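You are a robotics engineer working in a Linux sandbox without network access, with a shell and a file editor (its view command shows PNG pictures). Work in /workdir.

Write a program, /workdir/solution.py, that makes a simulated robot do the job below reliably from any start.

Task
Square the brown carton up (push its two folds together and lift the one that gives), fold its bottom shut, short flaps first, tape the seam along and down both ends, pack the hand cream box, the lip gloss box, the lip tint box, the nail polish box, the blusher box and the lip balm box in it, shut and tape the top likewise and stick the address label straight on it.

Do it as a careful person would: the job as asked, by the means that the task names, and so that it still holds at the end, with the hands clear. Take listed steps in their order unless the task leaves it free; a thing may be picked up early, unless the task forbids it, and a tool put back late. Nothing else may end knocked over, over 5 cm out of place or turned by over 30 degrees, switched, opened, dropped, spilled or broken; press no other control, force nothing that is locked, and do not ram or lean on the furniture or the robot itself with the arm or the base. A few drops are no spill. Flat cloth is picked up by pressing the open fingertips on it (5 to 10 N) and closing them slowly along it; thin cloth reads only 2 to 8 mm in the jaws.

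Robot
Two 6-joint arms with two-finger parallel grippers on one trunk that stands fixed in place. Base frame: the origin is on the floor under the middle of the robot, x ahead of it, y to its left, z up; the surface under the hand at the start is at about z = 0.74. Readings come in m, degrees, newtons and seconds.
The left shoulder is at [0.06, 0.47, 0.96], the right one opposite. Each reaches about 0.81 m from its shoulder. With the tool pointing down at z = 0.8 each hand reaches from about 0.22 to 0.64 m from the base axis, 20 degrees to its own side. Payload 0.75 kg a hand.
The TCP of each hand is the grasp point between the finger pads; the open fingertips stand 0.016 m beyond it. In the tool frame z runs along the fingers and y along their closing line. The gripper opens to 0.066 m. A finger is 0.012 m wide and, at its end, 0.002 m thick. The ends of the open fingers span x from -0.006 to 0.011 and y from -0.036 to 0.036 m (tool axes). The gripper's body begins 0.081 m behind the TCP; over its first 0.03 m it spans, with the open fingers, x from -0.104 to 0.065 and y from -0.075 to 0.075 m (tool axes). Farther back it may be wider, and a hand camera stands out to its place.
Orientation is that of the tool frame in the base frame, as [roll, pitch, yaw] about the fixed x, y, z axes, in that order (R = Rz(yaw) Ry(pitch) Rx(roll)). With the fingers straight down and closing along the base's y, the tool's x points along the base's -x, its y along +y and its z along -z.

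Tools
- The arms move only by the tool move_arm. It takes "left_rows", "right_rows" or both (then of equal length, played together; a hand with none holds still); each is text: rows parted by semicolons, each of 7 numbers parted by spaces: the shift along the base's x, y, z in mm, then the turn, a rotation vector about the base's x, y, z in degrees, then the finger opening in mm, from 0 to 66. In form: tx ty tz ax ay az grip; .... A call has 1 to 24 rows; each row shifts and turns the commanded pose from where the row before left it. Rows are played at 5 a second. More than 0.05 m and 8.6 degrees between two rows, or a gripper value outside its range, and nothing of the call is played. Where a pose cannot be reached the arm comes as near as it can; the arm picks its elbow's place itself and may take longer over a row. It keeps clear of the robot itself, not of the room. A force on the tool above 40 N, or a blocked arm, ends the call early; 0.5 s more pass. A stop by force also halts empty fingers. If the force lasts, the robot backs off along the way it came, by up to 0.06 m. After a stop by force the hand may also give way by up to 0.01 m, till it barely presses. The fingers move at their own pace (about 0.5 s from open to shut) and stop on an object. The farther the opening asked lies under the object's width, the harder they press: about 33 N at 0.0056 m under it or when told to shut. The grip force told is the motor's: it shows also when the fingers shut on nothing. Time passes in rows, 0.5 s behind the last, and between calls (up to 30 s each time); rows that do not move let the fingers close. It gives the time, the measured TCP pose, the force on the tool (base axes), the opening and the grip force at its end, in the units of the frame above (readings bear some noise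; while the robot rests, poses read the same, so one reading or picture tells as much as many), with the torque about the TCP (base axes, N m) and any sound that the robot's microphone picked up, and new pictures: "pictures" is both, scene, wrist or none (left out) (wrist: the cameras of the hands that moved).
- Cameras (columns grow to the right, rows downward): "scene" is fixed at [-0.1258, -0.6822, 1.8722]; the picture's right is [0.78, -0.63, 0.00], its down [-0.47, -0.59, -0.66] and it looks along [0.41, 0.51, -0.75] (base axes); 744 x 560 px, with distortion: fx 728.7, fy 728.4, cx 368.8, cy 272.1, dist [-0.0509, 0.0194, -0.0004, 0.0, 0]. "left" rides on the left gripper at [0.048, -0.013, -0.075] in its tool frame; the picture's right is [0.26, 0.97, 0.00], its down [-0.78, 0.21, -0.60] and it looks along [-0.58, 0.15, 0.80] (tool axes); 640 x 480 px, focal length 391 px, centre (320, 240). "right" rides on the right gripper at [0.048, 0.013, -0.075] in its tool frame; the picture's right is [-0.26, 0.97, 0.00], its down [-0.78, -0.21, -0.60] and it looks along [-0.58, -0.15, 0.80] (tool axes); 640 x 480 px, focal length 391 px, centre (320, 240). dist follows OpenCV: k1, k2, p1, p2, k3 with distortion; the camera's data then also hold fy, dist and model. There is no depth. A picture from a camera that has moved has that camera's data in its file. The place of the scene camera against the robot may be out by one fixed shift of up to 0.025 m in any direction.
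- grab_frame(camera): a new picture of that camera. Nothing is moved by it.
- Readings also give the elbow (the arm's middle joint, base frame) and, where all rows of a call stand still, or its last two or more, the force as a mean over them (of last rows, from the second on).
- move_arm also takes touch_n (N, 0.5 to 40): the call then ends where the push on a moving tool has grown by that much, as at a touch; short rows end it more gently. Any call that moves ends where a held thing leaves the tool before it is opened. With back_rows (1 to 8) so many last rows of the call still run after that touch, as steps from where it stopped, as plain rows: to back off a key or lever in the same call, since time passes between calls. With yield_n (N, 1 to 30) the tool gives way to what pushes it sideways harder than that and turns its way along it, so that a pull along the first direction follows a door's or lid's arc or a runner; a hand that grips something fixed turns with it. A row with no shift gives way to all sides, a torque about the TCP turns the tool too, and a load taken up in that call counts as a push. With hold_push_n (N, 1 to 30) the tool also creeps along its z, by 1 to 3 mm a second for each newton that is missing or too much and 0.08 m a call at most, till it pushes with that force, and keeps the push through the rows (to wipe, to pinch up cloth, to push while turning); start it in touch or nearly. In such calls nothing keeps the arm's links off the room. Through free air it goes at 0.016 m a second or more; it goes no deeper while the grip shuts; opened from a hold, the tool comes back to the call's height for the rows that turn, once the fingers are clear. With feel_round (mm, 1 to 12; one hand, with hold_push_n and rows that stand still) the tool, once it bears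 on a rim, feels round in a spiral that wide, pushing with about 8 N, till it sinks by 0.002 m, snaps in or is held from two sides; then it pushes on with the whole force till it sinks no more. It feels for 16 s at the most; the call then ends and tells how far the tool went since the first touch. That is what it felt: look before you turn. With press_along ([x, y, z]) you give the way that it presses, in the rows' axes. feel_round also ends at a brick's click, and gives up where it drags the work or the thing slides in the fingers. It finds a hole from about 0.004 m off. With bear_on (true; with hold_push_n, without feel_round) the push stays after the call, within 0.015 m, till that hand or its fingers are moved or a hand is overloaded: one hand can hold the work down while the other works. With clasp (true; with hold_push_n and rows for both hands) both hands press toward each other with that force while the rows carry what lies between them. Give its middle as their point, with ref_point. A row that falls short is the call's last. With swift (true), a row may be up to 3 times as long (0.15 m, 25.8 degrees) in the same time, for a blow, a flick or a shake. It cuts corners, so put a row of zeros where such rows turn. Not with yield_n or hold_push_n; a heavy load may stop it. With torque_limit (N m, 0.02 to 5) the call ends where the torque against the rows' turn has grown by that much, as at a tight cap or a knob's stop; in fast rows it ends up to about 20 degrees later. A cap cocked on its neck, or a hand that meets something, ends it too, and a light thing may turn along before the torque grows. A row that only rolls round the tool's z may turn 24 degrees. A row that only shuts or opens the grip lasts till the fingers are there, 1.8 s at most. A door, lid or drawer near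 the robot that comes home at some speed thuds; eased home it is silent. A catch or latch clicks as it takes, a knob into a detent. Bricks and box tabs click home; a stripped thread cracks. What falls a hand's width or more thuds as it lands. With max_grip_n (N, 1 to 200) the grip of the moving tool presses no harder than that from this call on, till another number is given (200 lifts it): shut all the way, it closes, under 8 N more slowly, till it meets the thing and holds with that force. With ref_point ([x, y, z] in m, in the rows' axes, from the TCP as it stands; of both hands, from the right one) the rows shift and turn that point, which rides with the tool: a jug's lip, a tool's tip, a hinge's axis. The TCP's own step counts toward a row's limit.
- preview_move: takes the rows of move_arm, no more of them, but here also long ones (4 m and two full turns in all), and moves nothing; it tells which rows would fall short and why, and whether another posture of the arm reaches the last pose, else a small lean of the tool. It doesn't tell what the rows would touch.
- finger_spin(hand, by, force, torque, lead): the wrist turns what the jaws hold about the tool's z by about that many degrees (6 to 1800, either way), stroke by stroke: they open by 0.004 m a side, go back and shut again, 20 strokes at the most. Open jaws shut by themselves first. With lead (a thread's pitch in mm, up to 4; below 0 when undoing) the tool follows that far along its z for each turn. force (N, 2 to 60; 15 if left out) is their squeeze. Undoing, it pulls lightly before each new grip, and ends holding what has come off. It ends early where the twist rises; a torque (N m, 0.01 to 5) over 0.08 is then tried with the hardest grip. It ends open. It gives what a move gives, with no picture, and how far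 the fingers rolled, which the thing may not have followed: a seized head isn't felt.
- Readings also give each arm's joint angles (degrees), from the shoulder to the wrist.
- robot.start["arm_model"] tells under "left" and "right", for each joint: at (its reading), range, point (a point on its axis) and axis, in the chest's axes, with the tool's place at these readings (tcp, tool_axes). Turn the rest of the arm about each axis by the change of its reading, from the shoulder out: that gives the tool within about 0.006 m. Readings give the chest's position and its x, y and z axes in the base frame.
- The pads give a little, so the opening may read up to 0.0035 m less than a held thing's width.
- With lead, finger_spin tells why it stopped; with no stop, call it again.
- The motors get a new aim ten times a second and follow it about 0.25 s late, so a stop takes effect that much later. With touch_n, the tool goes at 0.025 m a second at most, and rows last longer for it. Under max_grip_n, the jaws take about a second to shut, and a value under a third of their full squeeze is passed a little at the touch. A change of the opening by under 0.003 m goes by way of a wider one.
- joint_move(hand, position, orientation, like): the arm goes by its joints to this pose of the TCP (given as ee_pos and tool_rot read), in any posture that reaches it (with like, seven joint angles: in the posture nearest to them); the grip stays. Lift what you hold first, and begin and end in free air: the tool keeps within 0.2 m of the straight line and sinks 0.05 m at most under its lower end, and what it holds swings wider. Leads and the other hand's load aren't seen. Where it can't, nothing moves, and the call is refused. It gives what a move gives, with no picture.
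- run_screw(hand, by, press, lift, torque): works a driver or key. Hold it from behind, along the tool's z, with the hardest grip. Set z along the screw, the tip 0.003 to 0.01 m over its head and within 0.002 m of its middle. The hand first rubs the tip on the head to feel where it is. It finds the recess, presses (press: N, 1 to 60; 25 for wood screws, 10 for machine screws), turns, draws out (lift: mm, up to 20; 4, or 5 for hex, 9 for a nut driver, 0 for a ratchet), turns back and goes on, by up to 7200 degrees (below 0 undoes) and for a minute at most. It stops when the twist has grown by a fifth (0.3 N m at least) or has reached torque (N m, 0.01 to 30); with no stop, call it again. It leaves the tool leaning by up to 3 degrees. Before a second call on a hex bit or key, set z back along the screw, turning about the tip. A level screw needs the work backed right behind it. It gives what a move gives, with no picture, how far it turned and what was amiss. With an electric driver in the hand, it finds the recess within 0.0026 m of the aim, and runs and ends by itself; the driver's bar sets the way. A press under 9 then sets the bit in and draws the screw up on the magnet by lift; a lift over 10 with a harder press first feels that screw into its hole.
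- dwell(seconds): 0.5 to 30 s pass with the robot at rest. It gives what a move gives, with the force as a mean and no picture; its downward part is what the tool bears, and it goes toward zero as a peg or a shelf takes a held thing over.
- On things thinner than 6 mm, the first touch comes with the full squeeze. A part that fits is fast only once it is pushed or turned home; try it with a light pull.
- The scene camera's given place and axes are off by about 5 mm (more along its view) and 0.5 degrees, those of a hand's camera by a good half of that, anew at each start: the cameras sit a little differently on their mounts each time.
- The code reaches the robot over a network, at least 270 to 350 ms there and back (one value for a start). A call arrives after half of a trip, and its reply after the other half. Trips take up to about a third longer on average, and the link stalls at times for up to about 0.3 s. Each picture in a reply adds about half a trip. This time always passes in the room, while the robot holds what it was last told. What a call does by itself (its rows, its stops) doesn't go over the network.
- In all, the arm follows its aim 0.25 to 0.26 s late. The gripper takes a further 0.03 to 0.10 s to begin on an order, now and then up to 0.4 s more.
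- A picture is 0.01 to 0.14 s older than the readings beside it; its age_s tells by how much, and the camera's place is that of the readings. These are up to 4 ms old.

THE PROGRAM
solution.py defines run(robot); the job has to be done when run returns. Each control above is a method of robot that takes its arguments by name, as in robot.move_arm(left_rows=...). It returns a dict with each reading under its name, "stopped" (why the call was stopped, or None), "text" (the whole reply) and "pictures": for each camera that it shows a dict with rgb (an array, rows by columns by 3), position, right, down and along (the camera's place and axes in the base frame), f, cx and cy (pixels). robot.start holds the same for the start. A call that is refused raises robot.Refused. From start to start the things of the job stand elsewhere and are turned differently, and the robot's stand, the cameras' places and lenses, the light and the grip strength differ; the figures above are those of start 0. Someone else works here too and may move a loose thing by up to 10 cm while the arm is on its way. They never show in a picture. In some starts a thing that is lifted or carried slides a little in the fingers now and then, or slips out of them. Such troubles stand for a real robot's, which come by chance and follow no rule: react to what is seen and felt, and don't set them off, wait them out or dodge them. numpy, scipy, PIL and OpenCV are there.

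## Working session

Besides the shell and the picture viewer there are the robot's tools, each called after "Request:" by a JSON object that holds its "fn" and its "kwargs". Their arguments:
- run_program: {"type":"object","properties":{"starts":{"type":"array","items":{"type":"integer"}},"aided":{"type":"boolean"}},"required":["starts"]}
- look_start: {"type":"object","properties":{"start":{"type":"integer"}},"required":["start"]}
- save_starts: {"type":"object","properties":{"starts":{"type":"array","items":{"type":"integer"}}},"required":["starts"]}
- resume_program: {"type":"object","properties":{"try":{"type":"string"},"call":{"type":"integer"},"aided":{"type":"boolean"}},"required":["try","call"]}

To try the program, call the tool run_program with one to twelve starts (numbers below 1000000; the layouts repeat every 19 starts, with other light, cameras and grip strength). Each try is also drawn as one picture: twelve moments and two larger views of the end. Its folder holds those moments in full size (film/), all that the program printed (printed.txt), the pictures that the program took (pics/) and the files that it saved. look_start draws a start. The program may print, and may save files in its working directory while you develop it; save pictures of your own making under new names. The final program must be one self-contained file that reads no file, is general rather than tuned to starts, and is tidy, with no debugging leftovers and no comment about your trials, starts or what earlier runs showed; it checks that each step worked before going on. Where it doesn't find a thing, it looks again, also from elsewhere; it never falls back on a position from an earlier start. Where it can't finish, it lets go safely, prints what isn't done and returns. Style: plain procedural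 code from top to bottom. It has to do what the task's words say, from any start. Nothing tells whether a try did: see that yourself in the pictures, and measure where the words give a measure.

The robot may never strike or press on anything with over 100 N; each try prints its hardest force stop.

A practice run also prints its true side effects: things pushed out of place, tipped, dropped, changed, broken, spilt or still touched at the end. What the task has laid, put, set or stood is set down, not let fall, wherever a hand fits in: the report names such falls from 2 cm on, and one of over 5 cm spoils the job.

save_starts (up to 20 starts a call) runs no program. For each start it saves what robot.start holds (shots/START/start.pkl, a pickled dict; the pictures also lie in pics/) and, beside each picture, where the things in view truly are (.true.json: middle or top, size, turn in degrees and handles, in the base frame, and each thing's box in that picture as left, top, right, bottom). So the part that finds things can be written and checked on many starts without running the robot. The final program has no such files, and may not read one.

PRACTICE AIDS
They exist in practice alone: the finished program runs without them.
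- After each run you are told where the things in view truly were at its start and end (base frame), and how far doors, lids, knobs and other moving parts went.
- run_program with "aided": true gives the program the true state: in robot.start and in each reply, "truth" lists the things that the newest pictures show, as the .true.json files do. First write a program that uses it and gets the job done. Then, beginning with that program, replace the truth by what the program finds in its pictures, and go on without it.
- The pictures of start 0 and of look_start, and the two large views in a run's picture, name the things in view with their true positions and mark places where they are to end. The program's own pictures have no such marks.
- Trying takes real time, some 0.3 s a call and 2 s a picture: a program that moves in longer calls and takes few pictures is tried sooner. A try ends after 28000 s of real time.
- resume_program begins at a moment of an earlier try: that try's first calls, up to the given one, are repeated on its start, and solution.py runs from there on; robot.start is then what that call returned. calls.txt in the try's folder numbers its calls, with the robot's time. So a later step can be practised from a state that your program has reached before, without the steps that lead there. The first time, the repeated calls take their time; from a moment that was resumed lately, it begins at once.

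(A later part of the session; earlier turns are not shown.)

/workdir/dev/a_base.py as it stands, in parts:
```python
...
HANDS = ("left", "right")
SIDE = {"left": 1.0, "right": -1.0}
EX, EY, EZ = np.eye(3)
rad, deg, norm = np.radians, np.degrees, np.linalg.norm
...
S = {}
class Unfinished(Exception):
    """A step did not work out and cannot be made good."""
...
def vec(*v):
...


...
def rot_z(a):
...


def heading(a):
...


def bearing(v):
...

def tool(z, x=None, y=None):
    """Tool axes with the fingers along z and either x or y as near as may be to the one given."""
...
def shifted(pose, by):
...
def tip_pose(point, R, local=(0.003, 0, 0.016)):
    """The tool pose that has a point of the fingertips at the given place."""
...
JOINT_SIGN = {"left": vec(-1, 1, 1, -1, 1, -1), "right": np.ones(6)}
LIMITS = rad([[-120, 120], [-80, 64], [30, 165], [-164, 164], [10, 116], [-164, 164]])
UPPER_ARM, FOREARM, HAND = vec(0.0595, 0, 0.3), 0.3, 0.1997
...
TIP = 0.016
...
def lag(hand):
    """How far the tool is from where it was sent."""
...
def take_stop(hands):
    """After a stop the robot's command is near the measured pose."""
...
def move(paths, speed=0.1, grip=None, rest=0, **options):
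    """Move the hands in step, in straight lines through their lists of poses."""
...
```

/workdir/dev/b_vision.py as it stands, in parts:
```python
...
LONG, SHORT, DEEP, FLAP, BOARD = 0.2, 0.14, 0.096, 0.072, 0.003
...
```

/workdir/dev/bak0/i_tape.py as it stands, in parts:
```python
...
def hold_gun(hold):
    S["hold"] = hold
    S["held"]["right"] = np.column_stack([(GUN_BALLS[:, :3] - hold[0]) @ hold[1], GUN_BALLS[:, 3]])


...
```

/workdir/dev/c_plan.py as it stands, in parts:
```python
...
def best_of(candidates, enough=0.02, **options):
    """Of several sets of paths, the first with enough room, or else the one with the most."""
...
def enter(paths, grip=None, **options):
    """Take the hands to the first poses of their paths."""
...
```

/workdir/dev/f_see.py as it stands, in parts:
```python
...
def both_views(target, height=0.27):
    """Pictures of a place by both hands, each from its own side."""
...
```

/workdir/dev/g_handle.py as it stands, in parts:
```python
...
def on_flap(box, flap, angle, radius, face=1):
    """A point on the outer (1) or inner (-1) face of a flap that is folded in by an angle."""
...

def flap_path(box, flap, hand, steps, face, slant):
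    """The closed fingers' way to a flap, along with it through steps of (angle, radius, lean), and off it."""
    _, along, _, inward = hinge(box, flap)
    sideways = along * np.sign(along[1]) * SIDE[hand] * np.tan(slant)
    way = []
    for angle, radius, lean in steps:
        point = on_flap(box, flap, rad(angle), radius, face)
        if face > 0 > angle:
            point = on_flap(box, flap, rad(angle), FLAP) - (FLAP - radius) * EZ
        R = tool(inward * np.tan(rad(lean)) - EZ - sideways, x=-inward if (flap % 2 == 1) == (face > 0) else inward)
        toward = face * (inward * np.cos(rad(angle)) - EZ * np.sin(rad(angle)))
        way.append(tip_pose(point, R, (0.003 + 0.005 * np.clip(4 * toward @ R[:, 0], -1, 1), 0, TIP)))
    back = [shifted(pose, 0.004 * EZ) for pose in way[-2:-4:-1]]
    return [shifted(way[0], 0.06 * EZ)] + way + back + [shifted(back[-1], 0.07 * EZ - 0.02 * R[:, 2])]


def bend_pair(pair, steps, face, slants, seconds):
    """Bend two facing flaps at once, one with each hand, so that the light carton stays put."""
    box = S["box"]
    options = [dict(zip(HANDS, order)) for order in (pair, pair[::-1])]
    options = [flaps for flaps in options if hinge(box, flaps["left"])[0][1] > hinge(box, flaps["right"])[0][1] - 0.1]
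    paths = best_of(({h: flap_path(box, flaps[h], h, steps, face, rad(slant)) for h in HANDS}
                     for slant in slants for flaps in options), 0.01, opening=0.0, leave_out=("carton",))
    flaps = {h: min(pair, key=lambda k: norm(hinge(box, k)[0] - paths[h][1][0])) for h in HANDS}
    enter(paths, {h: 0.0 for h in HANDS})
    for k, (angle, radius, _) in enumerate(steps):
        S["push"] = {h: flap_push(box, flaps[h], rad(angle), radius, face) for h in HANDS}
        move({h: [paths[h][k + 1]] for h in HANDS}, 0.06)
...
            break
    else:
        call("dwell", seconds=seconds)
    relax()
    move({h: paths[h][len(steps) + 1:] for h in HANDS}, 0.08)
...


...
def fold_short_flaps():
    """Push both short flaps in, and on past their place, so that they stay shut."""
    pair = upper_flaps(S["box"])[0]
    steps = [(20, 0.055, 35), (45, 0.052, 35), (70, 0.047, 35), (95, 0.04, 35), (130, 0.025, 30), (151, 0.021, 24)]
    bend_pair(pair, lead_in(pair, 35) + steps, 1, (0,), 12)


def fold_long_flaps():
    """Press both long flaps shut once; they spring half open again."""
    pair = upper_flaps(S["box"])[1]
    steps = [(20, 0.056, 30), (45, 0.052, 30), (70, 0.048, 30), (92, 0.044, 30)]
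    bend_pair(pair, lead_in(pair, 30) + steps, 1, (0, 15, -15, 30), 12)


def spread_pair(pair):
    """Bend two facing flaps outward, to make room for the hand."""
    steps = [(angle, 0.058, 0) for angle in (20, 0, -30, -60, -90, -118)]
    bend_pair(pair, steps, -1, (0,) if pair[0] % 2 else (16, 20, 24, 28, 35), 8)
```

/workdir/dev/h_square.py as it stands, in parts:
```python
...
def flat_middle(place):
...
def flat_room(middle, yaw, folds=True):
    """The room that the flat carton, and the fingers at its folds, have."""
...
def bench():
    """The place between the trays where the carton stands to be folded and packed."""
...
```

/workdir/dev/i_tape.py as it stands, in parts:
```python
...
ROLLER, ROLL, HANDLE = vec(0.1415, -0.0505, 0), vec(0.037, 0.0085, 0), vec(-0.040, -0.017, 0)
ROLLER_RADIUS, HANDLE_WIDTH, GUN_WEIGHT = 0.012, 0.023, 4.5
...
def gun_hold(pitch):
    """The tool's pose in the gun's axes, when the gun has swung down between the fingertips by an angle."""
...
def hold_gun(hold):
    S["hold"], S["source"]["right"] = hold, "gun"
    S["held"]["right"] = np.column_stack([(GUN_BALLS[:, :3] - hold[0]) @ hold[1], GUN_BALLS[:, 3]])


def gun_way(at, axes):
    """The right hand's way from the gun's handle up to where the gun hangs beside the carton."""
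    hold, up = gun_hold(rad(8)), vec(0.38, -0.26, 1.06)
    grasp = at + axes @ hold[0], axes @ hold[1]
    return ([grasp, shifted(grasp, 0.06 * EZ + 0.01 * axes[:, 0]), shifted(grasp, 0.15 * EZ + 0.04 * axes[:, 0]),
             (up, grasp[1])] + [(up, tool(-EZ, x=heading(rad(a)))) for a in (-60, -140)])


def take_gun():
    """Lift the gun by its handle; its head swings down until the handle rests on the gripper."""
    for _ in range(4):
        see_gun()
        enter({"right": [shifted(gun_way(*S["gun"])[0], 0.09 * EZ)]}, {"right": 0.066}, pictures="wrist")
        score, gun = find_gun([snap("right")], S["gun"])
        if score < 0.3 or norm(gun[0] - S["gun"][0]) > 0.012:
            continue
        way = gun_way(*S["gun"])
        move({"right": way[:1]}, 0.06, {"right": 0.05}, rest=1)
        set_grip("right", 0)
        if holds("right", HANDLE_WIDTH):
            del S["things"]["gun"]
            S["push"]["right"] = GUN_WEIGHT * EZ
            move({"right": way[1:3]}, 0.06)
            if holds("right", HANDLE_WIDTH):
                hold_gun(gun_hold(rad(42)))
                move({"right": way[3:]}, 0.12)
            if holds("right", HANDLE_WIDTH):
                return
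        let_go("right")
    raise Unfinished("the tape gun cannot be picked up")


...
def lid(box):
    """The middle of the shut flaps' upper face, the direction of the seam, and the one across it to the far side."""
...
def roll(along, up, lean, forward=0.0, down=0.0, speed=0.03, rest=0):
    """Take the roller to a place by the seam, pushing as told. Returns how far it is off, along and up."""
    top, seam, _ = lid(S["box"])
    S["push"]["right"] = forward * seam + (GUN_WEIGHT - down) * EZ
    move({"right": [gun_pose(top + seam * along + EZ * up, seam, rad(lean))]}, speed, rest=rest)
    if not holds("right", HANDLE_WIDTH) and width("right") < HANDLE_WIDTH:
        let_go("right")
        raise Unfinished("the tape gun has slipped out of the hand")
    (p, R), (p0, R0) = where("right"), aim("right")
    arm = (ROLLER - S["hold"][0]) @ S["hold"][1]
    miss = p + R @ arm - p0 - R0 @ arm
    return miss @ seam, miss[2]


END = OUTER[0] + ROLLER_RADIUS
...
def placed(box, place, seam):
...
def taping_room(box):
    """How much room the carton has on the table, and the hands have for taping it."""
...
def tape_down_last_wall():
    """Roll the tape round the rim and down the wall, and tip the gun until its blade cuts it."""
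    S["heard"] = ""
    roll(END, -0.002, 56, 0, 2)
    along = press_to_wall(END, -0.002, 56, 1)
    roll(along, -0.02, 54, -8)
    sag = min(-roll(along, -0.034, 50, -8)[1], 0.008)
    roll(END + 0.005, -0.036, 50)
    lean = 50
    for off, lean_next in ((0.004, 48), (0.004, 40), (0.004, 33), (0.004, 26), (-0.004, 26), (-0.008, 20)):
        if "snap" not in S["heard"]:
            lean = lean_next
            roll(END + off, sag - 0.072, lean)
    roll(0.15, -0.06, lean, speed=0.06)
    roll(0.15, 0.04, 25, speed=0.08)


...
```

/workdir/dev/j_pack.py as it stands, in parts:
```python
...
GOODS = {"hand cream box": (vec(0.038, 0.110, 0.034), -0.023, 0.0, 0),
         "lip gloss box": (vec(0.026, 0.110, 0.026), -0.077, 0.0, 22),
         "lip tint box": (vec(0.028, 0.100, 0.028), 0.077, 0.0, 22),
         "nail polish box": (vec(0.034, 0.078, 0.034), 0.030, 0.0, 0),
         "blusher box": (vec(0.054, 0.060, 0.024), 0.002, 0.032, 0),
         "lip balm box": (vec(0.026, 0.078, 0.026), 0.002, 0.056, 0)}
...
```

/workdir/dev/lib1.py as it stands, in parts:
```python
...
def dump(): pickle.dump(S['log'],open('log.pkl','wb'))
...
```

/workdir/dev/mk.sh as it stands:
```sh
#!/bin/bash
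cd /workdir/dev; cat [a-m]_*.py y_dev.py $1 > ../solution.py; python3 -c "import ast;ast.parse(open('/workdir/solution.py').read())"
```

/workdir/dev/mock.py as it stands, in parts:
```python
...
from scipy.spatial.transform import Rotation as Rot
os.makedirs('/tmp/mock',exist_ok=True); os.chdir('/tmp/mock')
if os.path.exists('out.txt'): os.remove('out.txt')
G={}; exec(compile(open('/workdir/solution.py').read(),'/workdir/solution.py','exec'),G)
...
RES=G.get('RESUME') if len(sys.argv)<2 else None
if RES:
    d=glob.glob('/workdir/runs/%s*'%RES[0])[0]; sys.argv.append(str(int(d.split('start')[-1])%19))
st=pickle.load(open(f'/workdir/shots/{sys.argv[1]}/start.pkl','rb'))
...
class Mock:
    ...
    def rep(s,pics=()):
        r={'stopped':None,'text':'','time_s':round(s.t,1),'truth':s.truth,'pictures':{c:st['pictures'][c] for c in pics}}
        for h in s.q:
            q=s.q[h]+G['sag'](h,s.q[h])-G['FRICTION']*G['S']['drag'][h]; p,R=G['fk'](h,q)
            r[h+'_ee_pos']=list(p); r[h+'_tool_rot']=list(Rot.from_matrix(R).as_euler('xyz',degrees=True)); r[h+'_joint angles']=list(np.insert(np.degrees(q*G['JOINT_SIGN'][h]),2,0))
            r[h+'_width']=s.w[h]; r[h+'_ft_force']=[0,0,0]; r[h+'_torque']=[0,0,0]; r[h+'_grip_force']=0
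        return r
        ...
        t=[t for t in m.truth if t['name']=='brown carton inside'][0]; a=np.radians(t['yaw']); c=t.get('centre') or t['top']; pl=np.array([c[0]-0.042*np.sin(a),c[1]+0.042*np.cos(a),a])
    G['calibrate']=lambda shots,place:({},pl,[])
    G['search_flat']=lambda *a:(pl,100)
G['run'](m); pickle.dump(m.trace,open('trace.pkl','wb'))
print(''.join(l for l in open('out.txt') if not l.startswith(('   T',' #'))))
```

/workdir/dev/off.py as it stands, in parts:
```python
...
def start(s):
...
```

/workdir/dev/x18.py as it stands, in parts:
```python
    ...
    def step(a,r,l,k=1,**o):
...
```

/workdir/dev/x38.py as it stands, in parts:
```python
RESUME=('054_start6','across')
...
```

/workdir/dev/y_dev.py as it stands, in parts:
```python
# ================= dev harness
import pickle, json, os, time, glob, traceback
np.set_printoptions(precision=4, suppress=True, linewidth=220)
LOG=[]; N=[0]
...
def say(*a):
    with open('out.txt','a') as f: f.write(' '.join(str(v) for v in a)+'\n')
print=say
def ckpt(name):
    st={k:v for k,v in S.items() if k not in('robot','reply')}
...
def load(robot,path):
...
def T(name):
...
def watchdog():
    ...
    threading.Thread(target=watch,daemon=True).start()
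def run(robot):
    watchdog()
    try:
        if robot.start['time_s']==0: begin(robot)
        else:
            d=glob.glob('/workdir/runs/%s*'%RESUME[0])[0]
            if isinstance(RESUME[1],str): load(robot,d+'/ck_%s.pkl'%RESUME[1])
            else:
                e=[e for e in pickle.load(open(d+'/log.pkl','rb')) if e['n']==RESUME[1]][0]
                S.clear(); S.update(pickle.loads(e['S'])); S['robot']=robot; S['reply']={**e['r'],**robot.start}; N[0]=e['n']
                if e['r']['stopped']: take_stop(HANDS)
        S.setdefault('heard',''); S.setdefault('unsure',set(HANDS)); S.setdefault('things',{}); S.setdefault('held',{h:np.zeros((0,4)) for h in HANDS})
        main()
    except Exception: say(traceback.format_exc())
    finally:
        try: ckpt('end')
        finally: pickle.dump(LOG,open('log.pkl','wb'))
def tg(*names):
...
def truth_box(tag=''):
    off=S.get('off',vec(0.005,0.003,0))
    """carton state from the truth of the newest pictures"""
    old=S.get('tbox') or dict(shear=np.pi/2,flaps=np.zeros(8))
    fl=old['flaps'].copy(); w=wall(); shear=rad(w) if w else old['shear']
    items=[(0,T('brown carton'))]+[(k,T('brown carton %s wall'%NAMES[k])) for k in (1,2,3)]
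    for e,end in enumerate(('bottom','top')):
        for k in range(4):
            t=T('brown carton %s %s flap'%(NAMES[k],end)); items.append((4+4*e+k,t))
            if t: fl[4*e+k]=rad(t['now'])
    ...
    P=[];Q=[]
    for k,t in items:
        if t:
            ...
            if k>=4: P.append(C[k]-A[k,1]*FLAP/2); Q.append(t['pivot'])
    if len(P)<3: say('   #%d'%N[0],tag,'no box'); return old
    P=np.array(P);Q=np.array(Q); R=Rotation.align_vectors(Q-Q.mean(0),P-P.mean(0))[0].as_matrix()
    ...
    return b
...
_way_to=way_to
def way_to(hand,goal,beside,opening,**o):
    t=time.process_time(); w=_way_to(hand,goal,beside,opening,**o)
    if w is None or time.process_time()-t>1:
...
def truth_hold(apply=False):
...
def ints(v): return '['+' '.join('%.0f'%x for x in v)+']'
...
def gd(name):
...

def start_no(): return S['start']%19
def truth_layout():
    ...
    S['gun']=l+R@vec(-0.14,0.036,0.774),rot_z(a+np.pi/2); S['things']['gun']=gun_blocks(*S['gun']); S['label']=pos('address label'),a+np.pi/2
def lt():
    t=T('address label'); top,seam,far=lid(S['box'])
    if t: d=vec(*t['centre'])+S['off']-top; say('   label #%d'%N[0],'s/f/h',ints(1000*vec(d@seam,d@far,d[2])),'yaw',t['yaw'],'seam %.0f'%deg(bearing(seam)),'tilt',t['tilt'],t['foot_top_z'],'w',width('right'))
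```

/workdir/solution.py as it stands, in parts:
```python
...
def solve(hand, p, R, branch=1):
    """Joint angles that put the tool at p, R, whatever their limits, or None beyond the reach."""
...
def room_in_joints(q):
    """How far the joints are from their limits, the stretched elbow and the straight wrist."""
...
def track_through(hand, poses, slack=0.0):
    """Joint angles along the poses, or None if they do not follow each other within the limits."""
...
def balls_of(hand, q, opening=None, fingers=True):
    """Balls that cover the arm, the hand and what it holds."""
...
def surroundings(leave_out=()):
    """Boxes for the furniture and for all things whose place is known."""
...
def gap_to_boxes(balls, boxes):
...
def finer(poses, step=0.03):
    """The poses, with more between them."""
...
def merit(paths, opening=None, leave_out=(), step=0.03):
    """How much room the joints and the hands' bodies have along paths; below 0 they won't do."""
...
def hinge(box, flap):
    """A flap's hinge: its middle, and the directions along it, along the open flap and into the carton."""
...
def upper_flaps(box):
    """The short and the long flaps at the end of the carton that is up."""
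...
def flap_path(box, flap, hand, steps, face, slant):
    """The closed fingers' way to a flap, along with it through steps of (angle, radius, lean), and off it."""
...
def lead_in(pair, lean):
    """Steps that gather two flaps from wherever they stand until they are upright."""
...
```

```bash
cd /workdir/dev; python3 - <<'EOF'
s=open('i_tape.py').read()
s=s.replace('''    lean = 50
    for off, lean_next in ((0.004, 48), (0.004, 40), (0.004, 33), (0.004, 26), (-0.004, 26), (-0.008, 20)):
        if "snap" not in S["heard"]:
            lean = lean_next
            roll(END + off, sag - 0.072, lean)
    roll(0.15, -0.06, lean, speed=0.06)
''','''    for off, lean in ((0.004, 48), (0.004, 40), (0.004, 33), (0.004, 26), (-0.004, 26), (-0.008, 20)):
        if "snap" not in S["heard"]:
            roll(END + off, sag - 0.072, lean)
    roll(0.15, -0.06, 26, speed=0.06)
''')
s=s.replace('if not holds("right", HANDLE_WIDTH) and width("right") < HANDLE_WIDTH:','if width("right") < HANDLE_WIDTH / 2:')
s=s.replace('''    S["hold"], S["source"]["right"] = hold, "gun"
''','''    S["hold"] = hold
''')
s=s.replace('''            S["push"]["right"] = GUN_WEIGHT * EZ
            move({"right": way[1:3]}, 0.06)''','''            S["source"]["right"], S["push"]["right"] = way, GUN_WEIGHT * EZ
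            move({"right": way[1:3]}, 0.06)''')
s=s.replace('''    way = gun_way(*S["gun"])
    move({"right": way[:1:-1]}''','''    way = S["source"]["right"]
    move({"right": way[:1:-1]}''')
open('i_tape.py','w').write(s)

s=open('y_dev.py').read()
a=s.index('def run(robot):'); b=s.index('def tg(')
s=s[:a]+'''FIRST,LAST,RESUME=0,99,None
_run=run
def staged(k,words,step):
    def f():
        t=time.process_time(); say('=== STEP',k,words)
        step()
        if k==0: set_off()
        ckpt('s%d'%k); say('    cpu %.0f'%(time.process_time()-t))
    return words,f
def run(robot):
    global STEPS,begin
    watchdog()
    try:
        if robot.start['time_s']!=0:
            d=glob.glob('/workdir/runs/%s'%RESUME[0])[0]
            if isinstance(RESUME[1],str): load(robot,d+'/ck_%s.pkl'%RESUME[1])
            else:
                e=[e for e in pickle.load(open(d+'/log.pkl','rb')) if e['n']==RESUME[1]][0]
                S.clear(); S.update(pickle.loads(e['S'])); S['robot']=robot; S['reply']={**e['r'],**robot.start}; N[0]=e['n']
                if e['r']['stopped']: take_stop(HANDS)
            begin=lambda r:None
        STEPS=[staged(k,*s) for k,s in enumerate(STEPS)][FIRST:LAST]
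        _run(robot)
    except Exception: say(traceback.format_exc()); builtins.print('CRASH',traceback.format_exc()[-300:])
    finally:
        try: ckpt('end')
        finally: pickle.dump(LOG,open('log.pkl','wb'))
'''+s[b:]
s=s.replace('import pickle, json,','import sys, builtins, pickle, json,').replace('print=say\n','def print(*a): say(*a); builtins.print(*a)\n')
s=s.replace("def way_to(hand,goal,beside,opening,**o):\n    t=time.process_time(); w=_way_to(hand,goal,beside,opening,**o)","def way_to(hand,goal,beside,opening,*a):\n    t=time.process_time(); w=_way_to(hand,goal,beside,opening,*a)")
s=s[:s.index('def start_no')]+s[s.index('def lt():'):]
s=s.replace("if len(P)<3: say('   #%d'%N[0],tag,'no box'); return old","if len(P)<3: say('   #%d'%N[0],tag); return old")
s=s.replace("S['off']-top","S.get('off',0)-top")
s+='''
def aided(): return bool(S['reply'].get('truth')) and 'MOCK' not in globals()
def set_off():
    c=S.get('seen',{}).get('brown carton')
    S['off']=vec(*(S['flat'][:2]-c['centre'][:2]),0) if c and 'MOCK' not in globals() else np.zeros(3)
    say('off',ints(S['off']*1000),'flat',S['flat'][:2],'%.1f'%deg(S['flat'][2]),c and c['yaw'])
def watch(name,after):
    f=globals()[name]
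    def g(*a,**k):
        r=f(*a,**k)
        try: after(r,*a,**k)
        except Exception: say('LOGFAIL',name,traceback.format_exc()[-200:])
        return r
    globals()[name]=g
def who(): return sys._getframe(3).f_code.co_name
def boxtxt(b): return 'box %s X%.0f Yz%.0f sh%.0f %s'%(ints(b['at']*1000),deg(bearing(b['R'][:,0])),deg(np.arcsin(np.clip(b['R'][2,1],-1,1))),deg(b['shear']),ints(deg(b['flaps'])))
def _move(r,paths,*a,**k):
    w=who()
    if w=='roll' or 'MOCK' in globals(): return
    tag=w+' '+' '.join(h[0]+ints(lag(h)*1000) for h in paths)
    if w in('pick_up','put_in'): say('   #%d'%N[0],tag,'w',width('left'))
    elif w in('take_label','stick_label'): say('   #%d'%N[0],tag); lt()
    elif w in('take_gun','put_gun_back'): t=T('red tape gun'); say('   #%d'%N[0],tag,'w',width('right'),t and (t['centre'],t['yaw'],t['tilt']))
    else: truth_box(tag)
watch('move',_move)
def _roll(r,along,up,lean,*a,**k):
    if 'MOCK' in globals(): return
    say('   #%d roll'%N[0],ints([along*1000,up*1000,lean]),'miss',ints(np.array(r)*1000),'far %.0f'%(1000*lag('right')@lid(S['box'])[2]),'w',width('right'),S['reply']['heard'])
    if aided() and k.get('rest')==1: truth_hold(); truth_box()
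watch('roll',_roll)
watch('calibrate',lambda r,*a: say('fits',ints(r[2]),*[ints(deg(r[0][h][0])*10) for h in r[0]]))
watch('fit_box',lambda r,shots,box,reach,*a: say('   fit %.2f reach %.2f'%(r[0],reach),boxtxt(r[1])))
watch('see_box',lambda r,*a,**k: (say('SEEN #%d'%N[0],who(),boxtxt(S['box'])),aided() and truth_box('   true')))
watch('see_flat',lambda r: say('FLAT #%d'%N[0],S['flat'][:2],'%.1f'%deg(S['flat'][2]),T('brown carton') and (T('brown carton')['centre']+S['off'],T('brown carton')['yaw'])))
def _err(name,p): t=T(name); return t and (ints(1000*(p[:2]-t['centre'][:2]-S.get('off',np.zeros(3))[:2])),t['yaw'])
watch('find_gun',lambda r,*a: say('   #%d gun %.2f'%(N[0],r[0]),r[1] and (ints(r[1][0]*1000),'%.1f'%deg(bearing(r[1][1][:,0])),_err('red tape gun',r[1][0]))))
watch('find_label',lambda r,*a: say('   #%d label %.2f'%(N[0],r[0]),ints(r[1][0]*1000),'%.1f'%(deg(r[1][1])-90),_err('address label',r[1][0])))
def _hold(r,*a):
    z=r[1][1][:,2]; say('   #%d HOLD %.2f gamma %.0f'%(N[0],r[0],deg(np.arctan2(z[0],-z[2]))),ints((r[1][0]+r[1][1]@vec(0.003,0,TIP-0.003))*1000))
    if aided(): truth_hold()
watch('find_hold',_hold)
def _block(r,shots,half,z,places,reach,yaws=None,colour=None):
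    say('   #%d'%N[0],who(),colour or '','%.2f'%r[0],r[1] is not None and (ints(r[1][:2]*1000),'%.0f'%deg(r[1][2]),colour and _err(colour,r[1])))
watch('find_block',_block)
watch('taped_share',lambda r,*a: say('   taped %.2f'%r))
for _n in('label_in_hand','label_on_feeder','lies_in_carton','raise_fold'): watch(_n,lambda r,*a,_n=_n: say('  ',_n,r))
watch('taping_place',lambda r: say('taping place',r[0],'%.0f'%deg(r[1]),'room %.3f now %.3f'%(taping_room(placed(dict(S['box'],shear=np.pi/2),*r)),taping_room(S['box']))))
watch('bench',lambda r: None)
watch('put_in',lambda r,name,put: (say('PUT',name,r),aided() and [gd(n) for n in list(GOODS)[:list(GOODS).index(name)+1]]))
watch('drag_flat',lambda r,m,yaw: say('drag to',m,'%.0f'%deg(yaw),'room %.3f'%flat_room(m,yaw)))
'''
open('y_dev.py','w').write(s)

s=open('mock.py').read()
s=s.replace("q=s.q[h]+G['sag'](h,s.q[h])-G['FRICTION']*G['S']['drag'][h]; p,R","q=s.q[h]+G['sag'](h,s.q[h])-G['FRICTION']*G['S']['drag'][h]-G['give'](h,G['S']['q'][h],G['S']['push'][h]); p,R")
s=s.replace("d=glob.glob('/workdir/runs/%s*'%RES[0])[0]","d=glob.glob('/workdir/runs/%s'%RES[0])[0]")
s=s.replace("G['calibrate']=lambda shots,place:({},pl,[])","G['calibrate']=lambda shots,place:({h:(np.zeros(6),np.zeros(6)) for h in G['HANDS']},pl,[99]*9)")
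s=s.replace("G['run'](m);","""exec(open('/workdir/dev/mock_stubs.txt').read(),G); G['LAYOUT']=json.load(open('/workdir/dev/all_things.json'))[sys.argv[1]]
G['run'](m);""")
s=s.replace("os.makedirs('/tmp/mock',exist_ok=True); os.chdir('/tmp/mock')","D=os.environ.get('MD','/tmp/mock'); os.makedirs(D,exist_ok=True); os.chdir(D)")
s=s.replace("if not l.startswith(('   T',' #'))","if not l.startswith(('   T',' #','CKPT','    cpu','=== ','SEEN','PUT','off')) or l.startswith('CKPT end')")
open('mock.py','w').write(s)
open('mock_stubs.txt','w').write('''
cv2.imwrite=lambda *a:0
def _lab(): a=LAYOUT['address label']; return vec(*a['centre']),rad(a['yaw'])
def find_gun(shots,near=None): l,a=_lab(); return 0.7,(l*(1,1,0)+rot_z(a)@vec(-0.14,0.036,0.774),rot_z(a+np.pi/2))
def find_label(*a): l,a=_lab(); return 0.7,(l,a+np.pi/2)
def find_hold(shots): return 0.5,gun_hold(rad(float(os.environ.get('GAMMA',38))))
def find_block(shots,half,z,places,reach,yaws=None,colour=None):
    if colour: t=LAYOUT[colour]; return 0.6,vec(*t['centre'][:2],rad(t['yaw']))
    if half is TOOL_TRAY: l,a=_lab(); return 0.6,vec(*(l+rot_z(a)@vec(-0.07,0.0445,0))[:2],a)
    if half is GOODS_TRAY: return 0.6,vec(*np.mean([LAYOUT[n]['centre'][:2] for n in GOODS],0),rad(LAYOUT['hand cream box']['yaw']))
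    return 0.6,vec(*places[0][:2],np.mean(yaws))
def blobs(*a): return []
def fit_box(shots,box,reach,turns,shears,flaps): return 0.6,(dict(box,R=rot_z(rad(np.random.default_rng(N[0]).normal()*1.5))@box['R']))
def see_flat(): both_views(flat_middle(S['flat']))
def holds(*a): return True
def taped_share(*a): return 1
def label_in_hand(*a): return True
_width=width
def width(h): return 0.022
''')
EOF
echo "" > x40.py; cat mk.sh; ./mk.sh x40.py; time timeout 300 python3 mock.py 6 | cut -c1-200
```

```text
#!/bin/bash
cd /workdir/dev; cat [a-m]_*.py y_dev.py $1 > ../solution.py; python3 -c "import ast;ast.parse(open('/workdir/solution.py').read())"
drag to [0.39  0.098 0.74 ] -90 room 0.015
   raise_fold 86
taping place [0.37  0.006 0.74 ] 150 room 0.005 now -1.000
taping place [0.385 0.018 0.74 ] 150 room 0.017 now -1.000
CKPT end call 389 t 1005.7

real	0m17.978s
user	0m15.356s
sys	0m2.482s
```

```bash
cd /workdir/dev; cat > allmock.sh <<'EOF'
#!/bin/bash
cd /workdir/dev
one(){ MD=/tmp/mock$1 timeout 200 python3 mock.py $1 > /tmp/mock_$1.txt 2>&1; }
export -f one
echo ${@:-$(seq 0 18)} | tr ' ' '\n' | xargs -P 2 -I{} bash -c 'one {}'
for k in ${@:-$(seq 0 18)}; do echo "$k: $(grep -v 'raise_fold\|^cand\|  why' /tmp/mock_$k.txt | sed 's/Not done: \([^;]*\).*/[\1]/; s/taping place/TP/; s/0.74 *\]/]/; s/CKPT end//' | uniq | tr -s ' \n' ' ' | cut -c1-420)"; done
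EOF
chmod +x allmock.sh; time ./allmock.sh
```

```text
0: drag to [ 0.43 -0.002 ] -90 room 0.015 TP [ 0.385 -0.006 ] 150 room 0.019 now -1.000 TP [ 0.385 -0.006 ] 150 room 0.026 now -1.000 call 395 t 1017.7 
1: drag to [0.45 0.01 ] -90 room 0.014 TP [ 0.385 -0.006 ] 150 room 0.019 now -1.000 TP [ 0.385 -0.006 ] 150 room 0.026 now -1.000 call 395 t 1018.5 
2: TP [ 0.385 -0.006 ] 150 room 0.019 now -1.000 TP [ 0.385 -0.006 ] 150 room 0.026 now -1.000 call 383 t 978.5 
3: drag to [0.43 0.034 ] -90 room 0.015 TP [ 0.385 -0.006 ] 150 room 0.019 now -1.000 TP [ 0.385 -0.006 ] 150 room 0.026 now -1.000 call 390 t 999.2 
4: Stopped: the hands have no room for their next move. [fold the bottom] drag to [0.39 0.038 ] -80 room 0.010 TP [ 0.385 -0.006 ] 150 room 0.019 now -1.000 Stopped: the hands have no room for their next move. [fold the bottom] call 99 t 236.6 
5: drag to [ 0.43 -0.002 ] -90 room 0.015 TP [ 0.385 -0.006 ] 150 room 0.019 now -1.000 TP [ 0.385 -0.006 ] 150 room 0.026 now -1.000 call 392 t 1004.6 
6: drag to [0.39 0.098 ] -90 room 0.015 TP [0.37 0.006 ] 150 room 0.005 now -1.000 TP [0.385 0.018 ] 150 room 0.017 now -1.000 call 389 t 1005.7 
7: drag to [ 0.43 -0.002 ] -90 room 0.015 TP [ 0.385 -0.006 ] 150 room 0.019 now -1.000 TP [ 0.385 -0.006 ] 150 room 0.026 now -1.000 call 393 t 1005.7 
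8: Stopped: the hands have no room for their next move. [fold the bottom] drag to [ 0.43 -0.098 ] -90 room 0.015 TP [ 0.385 -0.018 ] 150 room 0.018 now -1.000 Stopped: the hands have no room for their next move. [fold the bottom] call 114 t 275.7 
9: Stopped: the hands have no room for their next move. [fold the bottom] drag to [ 0.43 -0.058 ] -44 room 0.015 drag to [ 0.43 -0.05 ] -90 room 0.015 TP [ 0.385 -0.006 ] 150 room 0.019 now -1.000 Stopped: the hands have no room for their next move. [fold the bottom] call 108 t 258.7 
10: Stopped: a place is out of reach. [tape the bottom] drag to [ 0.43 -0.106 ] 224 room 0.015 drag to [ 0.43 -0.098 ] -90 room 0.015 TP [ 0.385 -0.018 ] 150 room 0.018 now -1.000 Stopped: a place is out of reach. [tape the bottom] call 121 t 299.7 
11: Stopped: the hands have no room for their next move. [fold the bottom] drag to [0.43 0.03 ] -90 room 0.015 TP [ 0.385 -0.006 ] 150 room 0.019 now -1.000 Stopped: the hands have no room for their next move. [fold the bottom] call 99 t 234.4 
12: Stopped: the hands have no room for their next move. [fold the bottom] drag to [0.43 0.066 ] -90 room 0.015 TP [ 0.385 -0.006 ] 150 room 0.019 now -1.000 Stopped: the hands have no room for their next move. [fold the bottom] call 99 t 234.6 
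13: drag to [0.45 0.086 ] -132 room 0.001 drag to [0.41 0.078 ] -90 room -0.005 TP [0.37 0.006 ] 150 room 0.005 now -1.000 TP [0.385 0.018 ] 150 room 0.017 now -1.000 call 397 t 1021.3 
14: drag to [ 0.43 -0.002 ] -90 room 0.015 TP [ 0.385 -0.006 ] 150 room 0.019 now -1.000 TP [ 0.385 -0.006 ] 150 room 0.026 now -1.000 call 392 t 1003.8 
15: Stopped: the hands have no room for their next move. [fold the bottom] drag to [ 0.43 -0.002 ] -90 room 0.015 TP [ 0.385 -0.006 ] 150 room 0.019 now -1.000 Stopped: the hands have no room for their next move. [fold the bottom] call 99 t 234.2 
16: Stopped: the hands have no room for their next move. [pack the goods] drag to [0.45 0.094 ] -90 room 0.015 TP [0.37 0.006 ] 150 room 0.005 now -1.000 Stopped: the hands have no room for their next move. [pack the goods] call 197 t 482.3 
17: drag to [ 0.43 -0.002 ] -90 room 0.015 TP [ 0.385 -0.006 ] 150 room 0.019 now -1.000 TP [ 0.385 -0.006 ] 150 room 0.026 now -1.000 call 392 t 1004.0 
18: Stopped: the hands have no room for their next move. [fold the bottom] drag to [0.41 0.026 ] -90 room 0.015 TP [ 0.385 -0.006 ] 150 room 0.019 now -1.000 Stopped: the hands have no room for their next move. [fold the bottom] call 99 t 234.2 
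real	2m9.959s
user	3m52.232s
sys	0m15.865s
```

```bash
cd /workdir/dev; cat > z12.py <<'EOF'
import pickle,glob,os,sys
G=globals(); exec(open('/workdir/solution.py').read()); import builtins; print=say=builtins.print
def ld(k,name='end'): S.clear(); S.update(pickle.load(open('/tmp/mock%d/ck_%s.pkl'%(k,name),'rb'))[1])
steps=[(20, 0.056, 30), (45, 0.052, 30), (70, 0.048, 30), (92, 0.044, 30)]
def parts(paths,opening=0.0):
    boxes=surroundings(('carton',)); out=[]
    for h,path in paths.items():
        tr=track_through(h,finer(path))
        if tr is None:
            qs=[solve(h,*p) for p in path]; out.append(h[0]+' NONE '+str([None if q is None else ints(deg(q)) for q in qs if room_in_joints(q)<0][:1]))
        else: out.append('%s j%.3f b%.3f'%(h[0],0.1*min(room_in_joints(q) for q in tr),min(gap_to_boxes(balls_of(h,q,fingers=False),boxes) for q in tr)))
    return out
if __name__=='__main__':
  ld(4); print(boxtxt(S['box']))
  for seam in (140,145,150,155,160):
    box=S['box']=placed(S['box'],vec(0.385,-0.006,0),rad(seam)); pair=upper_flaps(box)[1]; st_=lead_in(pair,30)+steps
    for order in (pair,pair[::-1]):
        fl=dict(zip(HANDS,order))
        if hinge(box, fl["left"])[0][1] > hinge(box, fl["right"])[0][1] - 0.1:
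          for sl in (0,15,-15,30,-30):
            p={h:flap_path(box,fl[h],h,st_,1,rad(sl)) for h in HANDS}; print(seam,order,sl,'%.3f'%merit(p,0.0,('carton',)),parts(p))
EOF
python3 z12.py | cut -c1-170; grep -A14 "^cand" /tmp/mock_16.txt | head -16 | cut -c1-150; tail -3 /tmp/mock10/out.txt
```

```text
box [385 -6 860] X-24 Yz-90 sh92 [0 101 0 101 0 0 0 0]
140 [2, 0] 0 -1.000 ["l NONE ['[-34 53 15 -32 111 -96]']", "r NONE ['[58 -1 102 -5 49 -170]']"]
140 [2, 0] 15 -1.000 ['l j0.044 b0.149', "r NONE ['[50 -0 103 18 49 176]']"]
140 [2, 0] -15 -1.000 ['l NONE [None]', 'r j0.001 b0.106']
140 [2, 0] 30 -1.000 ['l j0.053 b0.138', "r NONE ['[42 12 85 35 61 168]']"]
140 [2, 0] -30 -1.000 ['l NONE [None]', 'r j0.010 b0.113']
145 [2, 0] 0 -1.000 ["l NONE ['[-40 44 30 -31 102 -102]']", "r NONE ['[55 -1 102 0 48 179]']"]
145 [2, 0] 15 -1.000 ['l j0.054 b0.149', "r NONE ['[47 1 102 22 52 166]']"]
145 [2, 0] -15 -1.000 ['l NONE [None]', "r NONE ['[62 1 102 -21 51 -167]']"]
145 [2, 0] 30 0.002 ['l j0.045 b0.131', 'r j0.002 b0.110']
145 [2, 0] -30 -1.000 ['l NONE [None]', 'r j0.001 b0.109']
150 [2, 0] 0 -1.000 ['l j0.019 b0.144', "r NONE ['[52 -0 102 6 49 169]']"]
150 [2, 0] 15 0.002 ['l j0.060 b0.149', 'r j0.002 b0.106']
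150 [2, 0] -15 -1.000 ['l NONE [None]', "r NONE ['[59 -0 103 -17 49 -177]']"]
150 [2, 0] 30 0.010 ['l j0.038 b0.126', 'r j0.010 b0.113']
150 [2, 0] -30 -1.000 ['l NONE [None]', "r NONE ['[67 12 86 -35 61 -168]']"]
155 [2, 0] 0 0.002 ['l j0.033 b0.144', 'r j0.002 b0.104']
155 [2, 0] 15 0.014 ['l j0.063 b0.140', 'r j0.014 b0.109']
155 [2, 0] -15 -1.000 ['l NONE [None]', "r NONE ['[56 -1 103 -12 47 173]']"]
155 [2, 0] 30 0.017 ['l j0.032 b0.121', 'r j0.017 b0.119']
155 [2, 0] -30 -1.000 ['l NONE [None]', "r NONE ['[64 1 105 -35 50 -171]']"]
160 [2, 0] 0 0.016 ['l j0.044 b0.144', 'r j0.016 b0.106']
160 [2, 0] 15 0.024 ['l j0.062 b0.131', 'r j0.024 b0.112']
160 [2, 0] -15 -1.000 ["l NONE ['[-39 50 19 -35 111 -126]']", "r NONE ['[53 3 111 -8 34 164]']"]
160 [2, 0] 30 0.024 ['l j0.026 b0.115', 'r j0.024 b0.125']
160 [2, 0] -30 -1.000 ['l NONE [None]', "r NONE ['[61 -1 106 -31 46 -180]']"]
cand
  why left [0.385 0.153 0.964] z [ 0. -0. -1.] (array([ -44,   20,   81,    0,   79, -132]), 'gap 0.143')
  why left [0.385 0.153 0.904] z [ 0. -0. -1.] (array([ -44,   23,   88,    0,   69, -132]), 'gap 0.152')
  why left [0.386 0.173 0.908] z [ 0. -0. -1.] (array([ -42,   21,   91,    0,   68, -130]), 'gap 0.145')
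  why left [0.388 0.202 0.901] z [ 0. -0. -1.] (array([ -39,   18,   96,    0,   65, -127]), 'gap 0.138')
  why left [0.389 0.224 0.88 ] z [ 0. -0. -1.] (array([ -37,   18,  101,    0,   61, -124]), 'gap 0.137')
  why left [0.389 0.237 0.851] z [ 0. -0. -1.] (array([ -35,   20,  105,    0,   55, -123]), 'gap 0.141')
  why left [0.389 0.236 0.824] z [ 0. -0. -1.] (array([ -35,   23,  106,    0,   51, -123]), 'gap 0.136')
  why left [0.389 0.237 0.855] z [ 0. -0. -1.] (array([ -35,   19,  105,    0,   56, -123]), 'gap 0.140')
  why left [0.389 0.224 0.884] z [ 0. -0. -1.] (array([ -37,   18,  101,    0,   61, -124]), 'gap 0.136')
  why left [0.389 0.224 0.974] z [ 0. -0. -1.] (array([ -37,   12,   92,    0,   77, -124]), 'gap 0.122')
  why right [ 0.385 -0.003  0.964] z [ 0.  0. -1.] (array([ 55,  55,  20,   0, 105, 148]), 'gap 0.200')
  why right [ 0.385 -0.003  0.904] z [ 0.  0. -1.] (array([ 55,  50,  40,   0,  90, 148]), 'gap 0.188')
  why right [ 0.384 -0.023  0.908] z [ 0.  0. -1.] (array([ 54,  45,  50,   0,  85, 147]), 'gap 0.191')
  why right [ 0.382 -0.052  0.901] z [ 0.  0. -1.] (array([ 52,  38,  62,   0,  79, 145]), 'gap 0.184')
=== STEP 4 tape the bottom
Stopped: a place is out of reach. Not done: tape the bottom; turn the carton over; pack the goods; fold the top; tape the top; stick the label on.
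CKPT end call 121 t 299.7
```

```bash
cd /workdir/dev; cat > z13.py <<'EOF'
from z12 import *
st=pickle.load(open('/workdir/shots/0/start.pkl','rb')); print([j['range'] for j in st['arm_model']['right']['joints']] if 'joints' in st['arm_model']['right'] else st['arm_model']['right'])
for k in range(19):
    ld(k,'s1'); w=gun_way(*S['gun']); g=S['gun']
    print(k,ints(g[0]*1000),'%.0f'%deg(bearing(g[1][:,0])),[ints(deg(solve('right',*p))[[0,3,4,5]]) for p in w],'bench %.3f'%bench()[1])
EOF
python3 z13.py | cut -c1-220
```

```text
{'at': [57.81, 44.12, 0.0, 42.18, -0.01, 94.71, 57.44], 'range': [[-175.0, 175.0], [-104.0, 70.0], [0.0, 0.0], [2.0, 178.0], [-175.0, 175.0], [-105.0, 126.0], [-175.0, 175.0]], 'point': [[0.06, -0.47, -0.0481], [0.06, -0
0 [453 -305 774] 5 ['[24 -5 29 -157]', '[23 -4 40 -159]', '[22 -3 59 -162]', '[35 -4 83 -149]', '[33 0 91 -87]', '[33 0 91 -7]'] bench 0.025
1 [546 -307 774] -15 ['[22 -7 42 -138]', '[21 -6 51 -140]', '[19 -5 68 -144]', '[37 -6 85 -128]', '[33 0 91 -87]', '[33 0 91 -7]'] bench 0.025
2 [452 -356 774] -3 ['[18 -6 27 -154]', '[17 -4 39 -157]', '[15 -3 57 -160]', '[36 -5 83 -141]', '[33 0 91 -87]', '[33 0 91 -7]'] bench -0.000
3 [432 -256 774] -4 ['[34 -9 32 -134]', '[33 -7 42 -138]', '[31 -5 60 -143]', '[36 -5 84 -140]', '[33 0 91 -87]', '[33 0 91 -7]'] bench 0.025
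4 [444 -241 774] 3 ['[34 -8 33 -143]', '[33 -6 43 -146]', '[31 -4 61 -150]', '[36 -4 83 -147]', '[33 0 91 -87]', '[33 0 91 -7]'] bench 0.025
5 [455 -291 774] 0 ['[27 -7 31 -148]', '[26 -5 42 -150]', '[24 -4 59 -154]', '[36 -5 83 -144]', '[33 0 91 -87]', '[33 0 91 -7]'] bench 0.025
6 [404 -196 774] 10 ['[42 -8 32 -142]', '[41 -6 43 -145]', '[39 -4 60 -149]', '[35 -3 82 -155]', '[33 0 91 -87]', '[33 0 91 -7]'] bench 0.065
7 [436 -309 774] 4 ['[25 -6 28 -154]', '[24 -4 39 -157]', '[22 -3 57 -160]', '[35 -4 83 -148]', '[33 0 91 -87]', '[33 0 91 -7]'] bench 0.025
8 [438 -412 774] -2 ['[8 -3 24 -167]', '[8 -2 37 -169]', '[7 -1 56 -170]', '[36 -5 83 -142]', '[33 0 91 -87]', '[33 0 91 -7]'] bench -0.040
9 [479 -398 774] -10 ['[11 -6 29 -154]', '[11 -4 41 -156]', '[9 -3 59 -160]', '[36 -6 84 -133]', '[33 0 91 -87]', '[33 0 91 -7]'] bench -0.015
10 [453 -412 774] 0 ['[7 -2 26 -171]', '[7 -2 38 -172]', '[6 -1 56 -173]', '[36 -5 83 -144]', '[33 0 91 -87]', '[33 0 91 -7]'] bench -0.040
11 [462 -255 774] 6 ['[30 -6 33 -151]', '[29 -5 44 -154]', '[28 -3 61 -157]', '[35 -4 83 -150]', '[33 0 91 -87]', '[33 0 91 -7]'] bench 0.025
12 [491 -218 774] 2 ['[33 -6 39 -144]', '[32 -5 49 -146]', '[30 -4 66 -150]', '[36 -4 83 -146]', '[33 0 91 -87]', '[33 0 91 -7]'] bench 0.030
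13 [419 -191 774] 0 ['[42 -9 35 -130]', '[41 -7 46 -134]', '[39 -6 62 -139]', '[36 -5 83 -144]', '[33 0 91 -87]', '[33 0 91 -7]'] bench 0.055
14 [424 -299 774] -3 ['[28 -9 28 -141]', '[28 -6 39 -145]', '[25 -4 58 -150]', '[36 -5 83 -141]', '[33 0 91 -87]', '[33 0 91 -7]'] bench 0.025
15 [451 -308 774] -3 ['[25 -8 30 -146]', '[24 -6 41 -149]', '[22 -4 59 -153]', '[36 -5 83 -141]', '[33 0 91 -87]', '[33 0 91 -7]'] bench 0.025
16 [448 -195 774] -9 ['[41 -10 39 -123]', '[40 -8 49 -126]', '[37 -6 65 -132]', '[36 -6 84 -134]', '[33 0 91 -87]', '[33 0 91 -7]'] bench 0.075
17 [431 -297 774] -1 ['[28 -8 28 -144]', '[27 -6 40 -148]', '[25 -4 58 -152]', '[36 -5 83 -143]', '[33 0 91 -87]', '[33 0 91 -7]'] bench 0.025
18 [415 -263 774] -4 ['[35 -10 30 -133]', '[34 -7 41 -137]', '[31 -5 59 -143]', '[36 -5 84 -140]', '[33 0 91 -87]', '[33 0 91 -7]'] bench 0.025
```

```bash
cd /workdir/dev; python3 - <<'EOF'
s=open('a_base.py').read()
s=s.replace('[10, 116], [-164, 164]])','[10, 116], [-166, 166]])')
open('a_base.py','w').write(s)
s=open('i_tape.py').read()
a=s.index('def gun_way'); b=s.index('def take_gun')
s=s[:a]+'''def gun_way(at, axes):
    """The right hand's way from the gun's handle up to where the gun hangs beside the carton.

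    Where the wrist cannot roll far enough, the fingers turn the gun a little as they shut."""
    hold, up = gun_hold(rad(8)), vec(0.38, -0.26, 1.06)
    for slew in rad(np.arange(0, -26, -2.5)):
        R = rot_z(slew) @ axes
        grasp = at + axes @ HANDLE + R @ (hold[0] - HANDLE), R @ hold[1]
        way = [grasp, shifted(grasp, 0.06 * EZ + 0.01 * R[:, 0]), shifted(grasp, 0.15 * EZ + 0.04 * R[:, 0]), (up, grasp[1])]
        if track_through("right", way) is not None:
            return way + [(up, tool(-EZ, x=heading(rad(a)))) for a in (-60, -140)]
    raise Unfinished("the tape gun lies out of reach")


'''+s[b:]
s=s.replace('''        enter({"right": [shifted(gun_way(*S["gun"])[0], 0.09 * EZ)]}, {"right": 0.066}, pictures="wrist")''','''        way = gun_way(*S["gun"])
        enter({"right": [shifted(way[0], 0.09 * EZ)]}, {"right": 0.066}, pictures="wrist")''')
s=s.replace('''            continue
        way = gun_way(*S["gun"])
''','''            continue
''')
open('i_tape.py','w').write(s)

s=open('g_handle.py').read()
a=s.index('def flap_path'); b=s.index('    enter(paths, {h: 0.0 for h in HANDS})\n    for k, (angle')
s=s[:a]+'''def flap_path(box, flap, hand, steps, face, slant, roll):
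    """The closed fingers' way to a flap, along with it through steps of (angle, radius, lean), and off it."""
    _, along, _, inward = hinge(box, flap)
    sideways = along * np.sign(along[1]) * SIDE[hand] * np.tan(slant)
    way = []
    for angle, radius, lean in steps:
        point = on_flap(box, flap, rad(angle), radius, face)
        if face > 0 > angle:
            point = on_flap(box, flap, rad(angle), FLAP) - (FLAP - radius) * EZ
        R = tool(inward * np.tan(rad(lean)) - EZ - sideways, x=-inward if (flap % 2 == 1) == (face > 0) else inward) @ rot_z(roll)
        toward = face * (inward * np.cos(rad(angle)) - EZ * np.sin(rad(angle)))
        way.append(tip_pose(point, R, (0.003 + 0.005 * np.clip(4 * toward @ R[:, 0], -1, 1), 0, TIP)))
    back = [shifted(pose, 0.004 * EZ) for pose in way[-2:-4:-1]]
    return [shifted(way[0], 0.05 * EZ)] + way + back + [shifted(back[-1], 0.07 * EZ - 0.02 * R[:, 2])]


def bend_pair(pair, steps, face, attitudes, seconds):
    """Bend two facing flaps at once, one with each hand, so that the light carton stays put."""
    box = S["box"]
    flaps = dict(zip(HANDS, sorted(pair, key=lambda k: -hinge(box, k)[0][1])))
    options = {}
    for h in HANDS:
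        ways = [flap_path(box, flaps[h], h, steps, face, *rad(attitude)) for attitude in attitudes]
        options[h] = sorted(ways, key=lambda way: -min(merit({h: way}, 0.0, ("carton",)), 0.008))[:5]
    pairs = [{"left": options["left"][a], "right": options["right"][b]} for a in range(5) for b in range(5)]
    paths = best_of(pairs, 0.008, opening=0.0, leave_out=("carton",))
'''+s[b:]
s=s.replace('bend_pair(pair, lead_in(pair, 35) + steps, 1, (0,), 12)','bend_pair(pair, lead_in(pair, 35) + steps, 1, [(slant, 0) for slant in (0, 6, -6, 12, -12)], 12)')
s=s.replace('bend_pair(pair, lead_in(pair, 30) + steps, 1, (0, 15, -15, 30), 12)','bend_pair(pair, lead_in(pair, 30) + steps, 1, [(slant, roll) for roll in (0, -20, 20, -40, 40) for slant in (0, 15, 30)], 12)')
s=s.replace('bend_pair(pair, steps, -1, (0,) if pair[0] % 2 else (16, 20, 24, 28, 35), 8)','''slants = (0, 10, -10, 20, -20) if pair[0] % 2 else (16, 20, 24, 28, 35)
    bend_pair(pair, steps, -1, [(slant, 0) for slant in slants], 8)''')
open('g_handle.py','w').write(s)
EOF
sed -n '/^def bend_pair/,/^def lead_in/p' g_handle.py; sed -n '/^def spread_flaps/,$p' bak0/g_handle.py; grep -n "options = \|flaps = " bak0/g_handle.py
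```

```text
def bend_pair(pair, steps, face, attitudes, seconds):
    """Bend two facing flaps at once, one with each hand, so that the light carton stays put."""
    box = S["box"]
    flaps = dict(zip(HANDS, sorted(pair, key=lambda k: -hinge(box, k)[0][1])))
    options = {}
    for h in HANDS:
        ways = [flap_path(box, flaps[h], h, steps, face, *rad(attitude)) for attitude in attitudes]
        options[h] = sorted(ways, key=lambda way: -min(merit({h: way}, 0.0, ("carton",)), 0.008))[:5]
    pairs = [{"left": options["left"][a], "right": options["right"][b]} for a in range(5) for b in range(5)]
    paths = best_of(pairs, 0.008, opening=0.0, leave_out=("carton",))
    enter(paths, {h: 0.0 for h in HANDS})
    for k, (angle, radius, _) in enumerate(steps):
        S["push"] = {h: flap_push(box, flaps[h], rad(angle), radius, face) for h in HANDS}
        move({h: [paths[h][k + 1]] for h in HANDS}, 0.06)
        if max(norm(lag(h)) for h in HANDS) > 0.035:
            break
    else:
        call("dwell", seconds=seconds)
    relax()
    move({h: paths[h][len(steps) + 1:] for h in HANDS}, 0.08)
    box["flaps"][pair] = rad(steps[-1][0]) - face * SPRING


def lead_in(pair, lean):
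def spread_flaps():
    """Bend all four upper flaps outward, to make room for the hand."""
    steps = [(angle, 0.058, 0) for angle in (20, 0, -30, -60, -90, -118)]
    for pair, slants in zip(upper_flaps(S["box"]), ((0,), (16, 20, 24, 28, 35))):
        bend_pair(pair, steps, -1, slants, 8)
185:    options = [dict(zip(HANDS, order)) for order in (pair, pair[::-1])]
186:    options = [flaps for flaps in options if hinge(box, flaps["left"])[0][1] > hinge(box, flaps["right"])[0][1] - 0.1]
189:    flaps = {h: min(pair, key=lambda k: norm(hinge(box, k)[0] - paths[h][1][0])) for h in HANDS}
```

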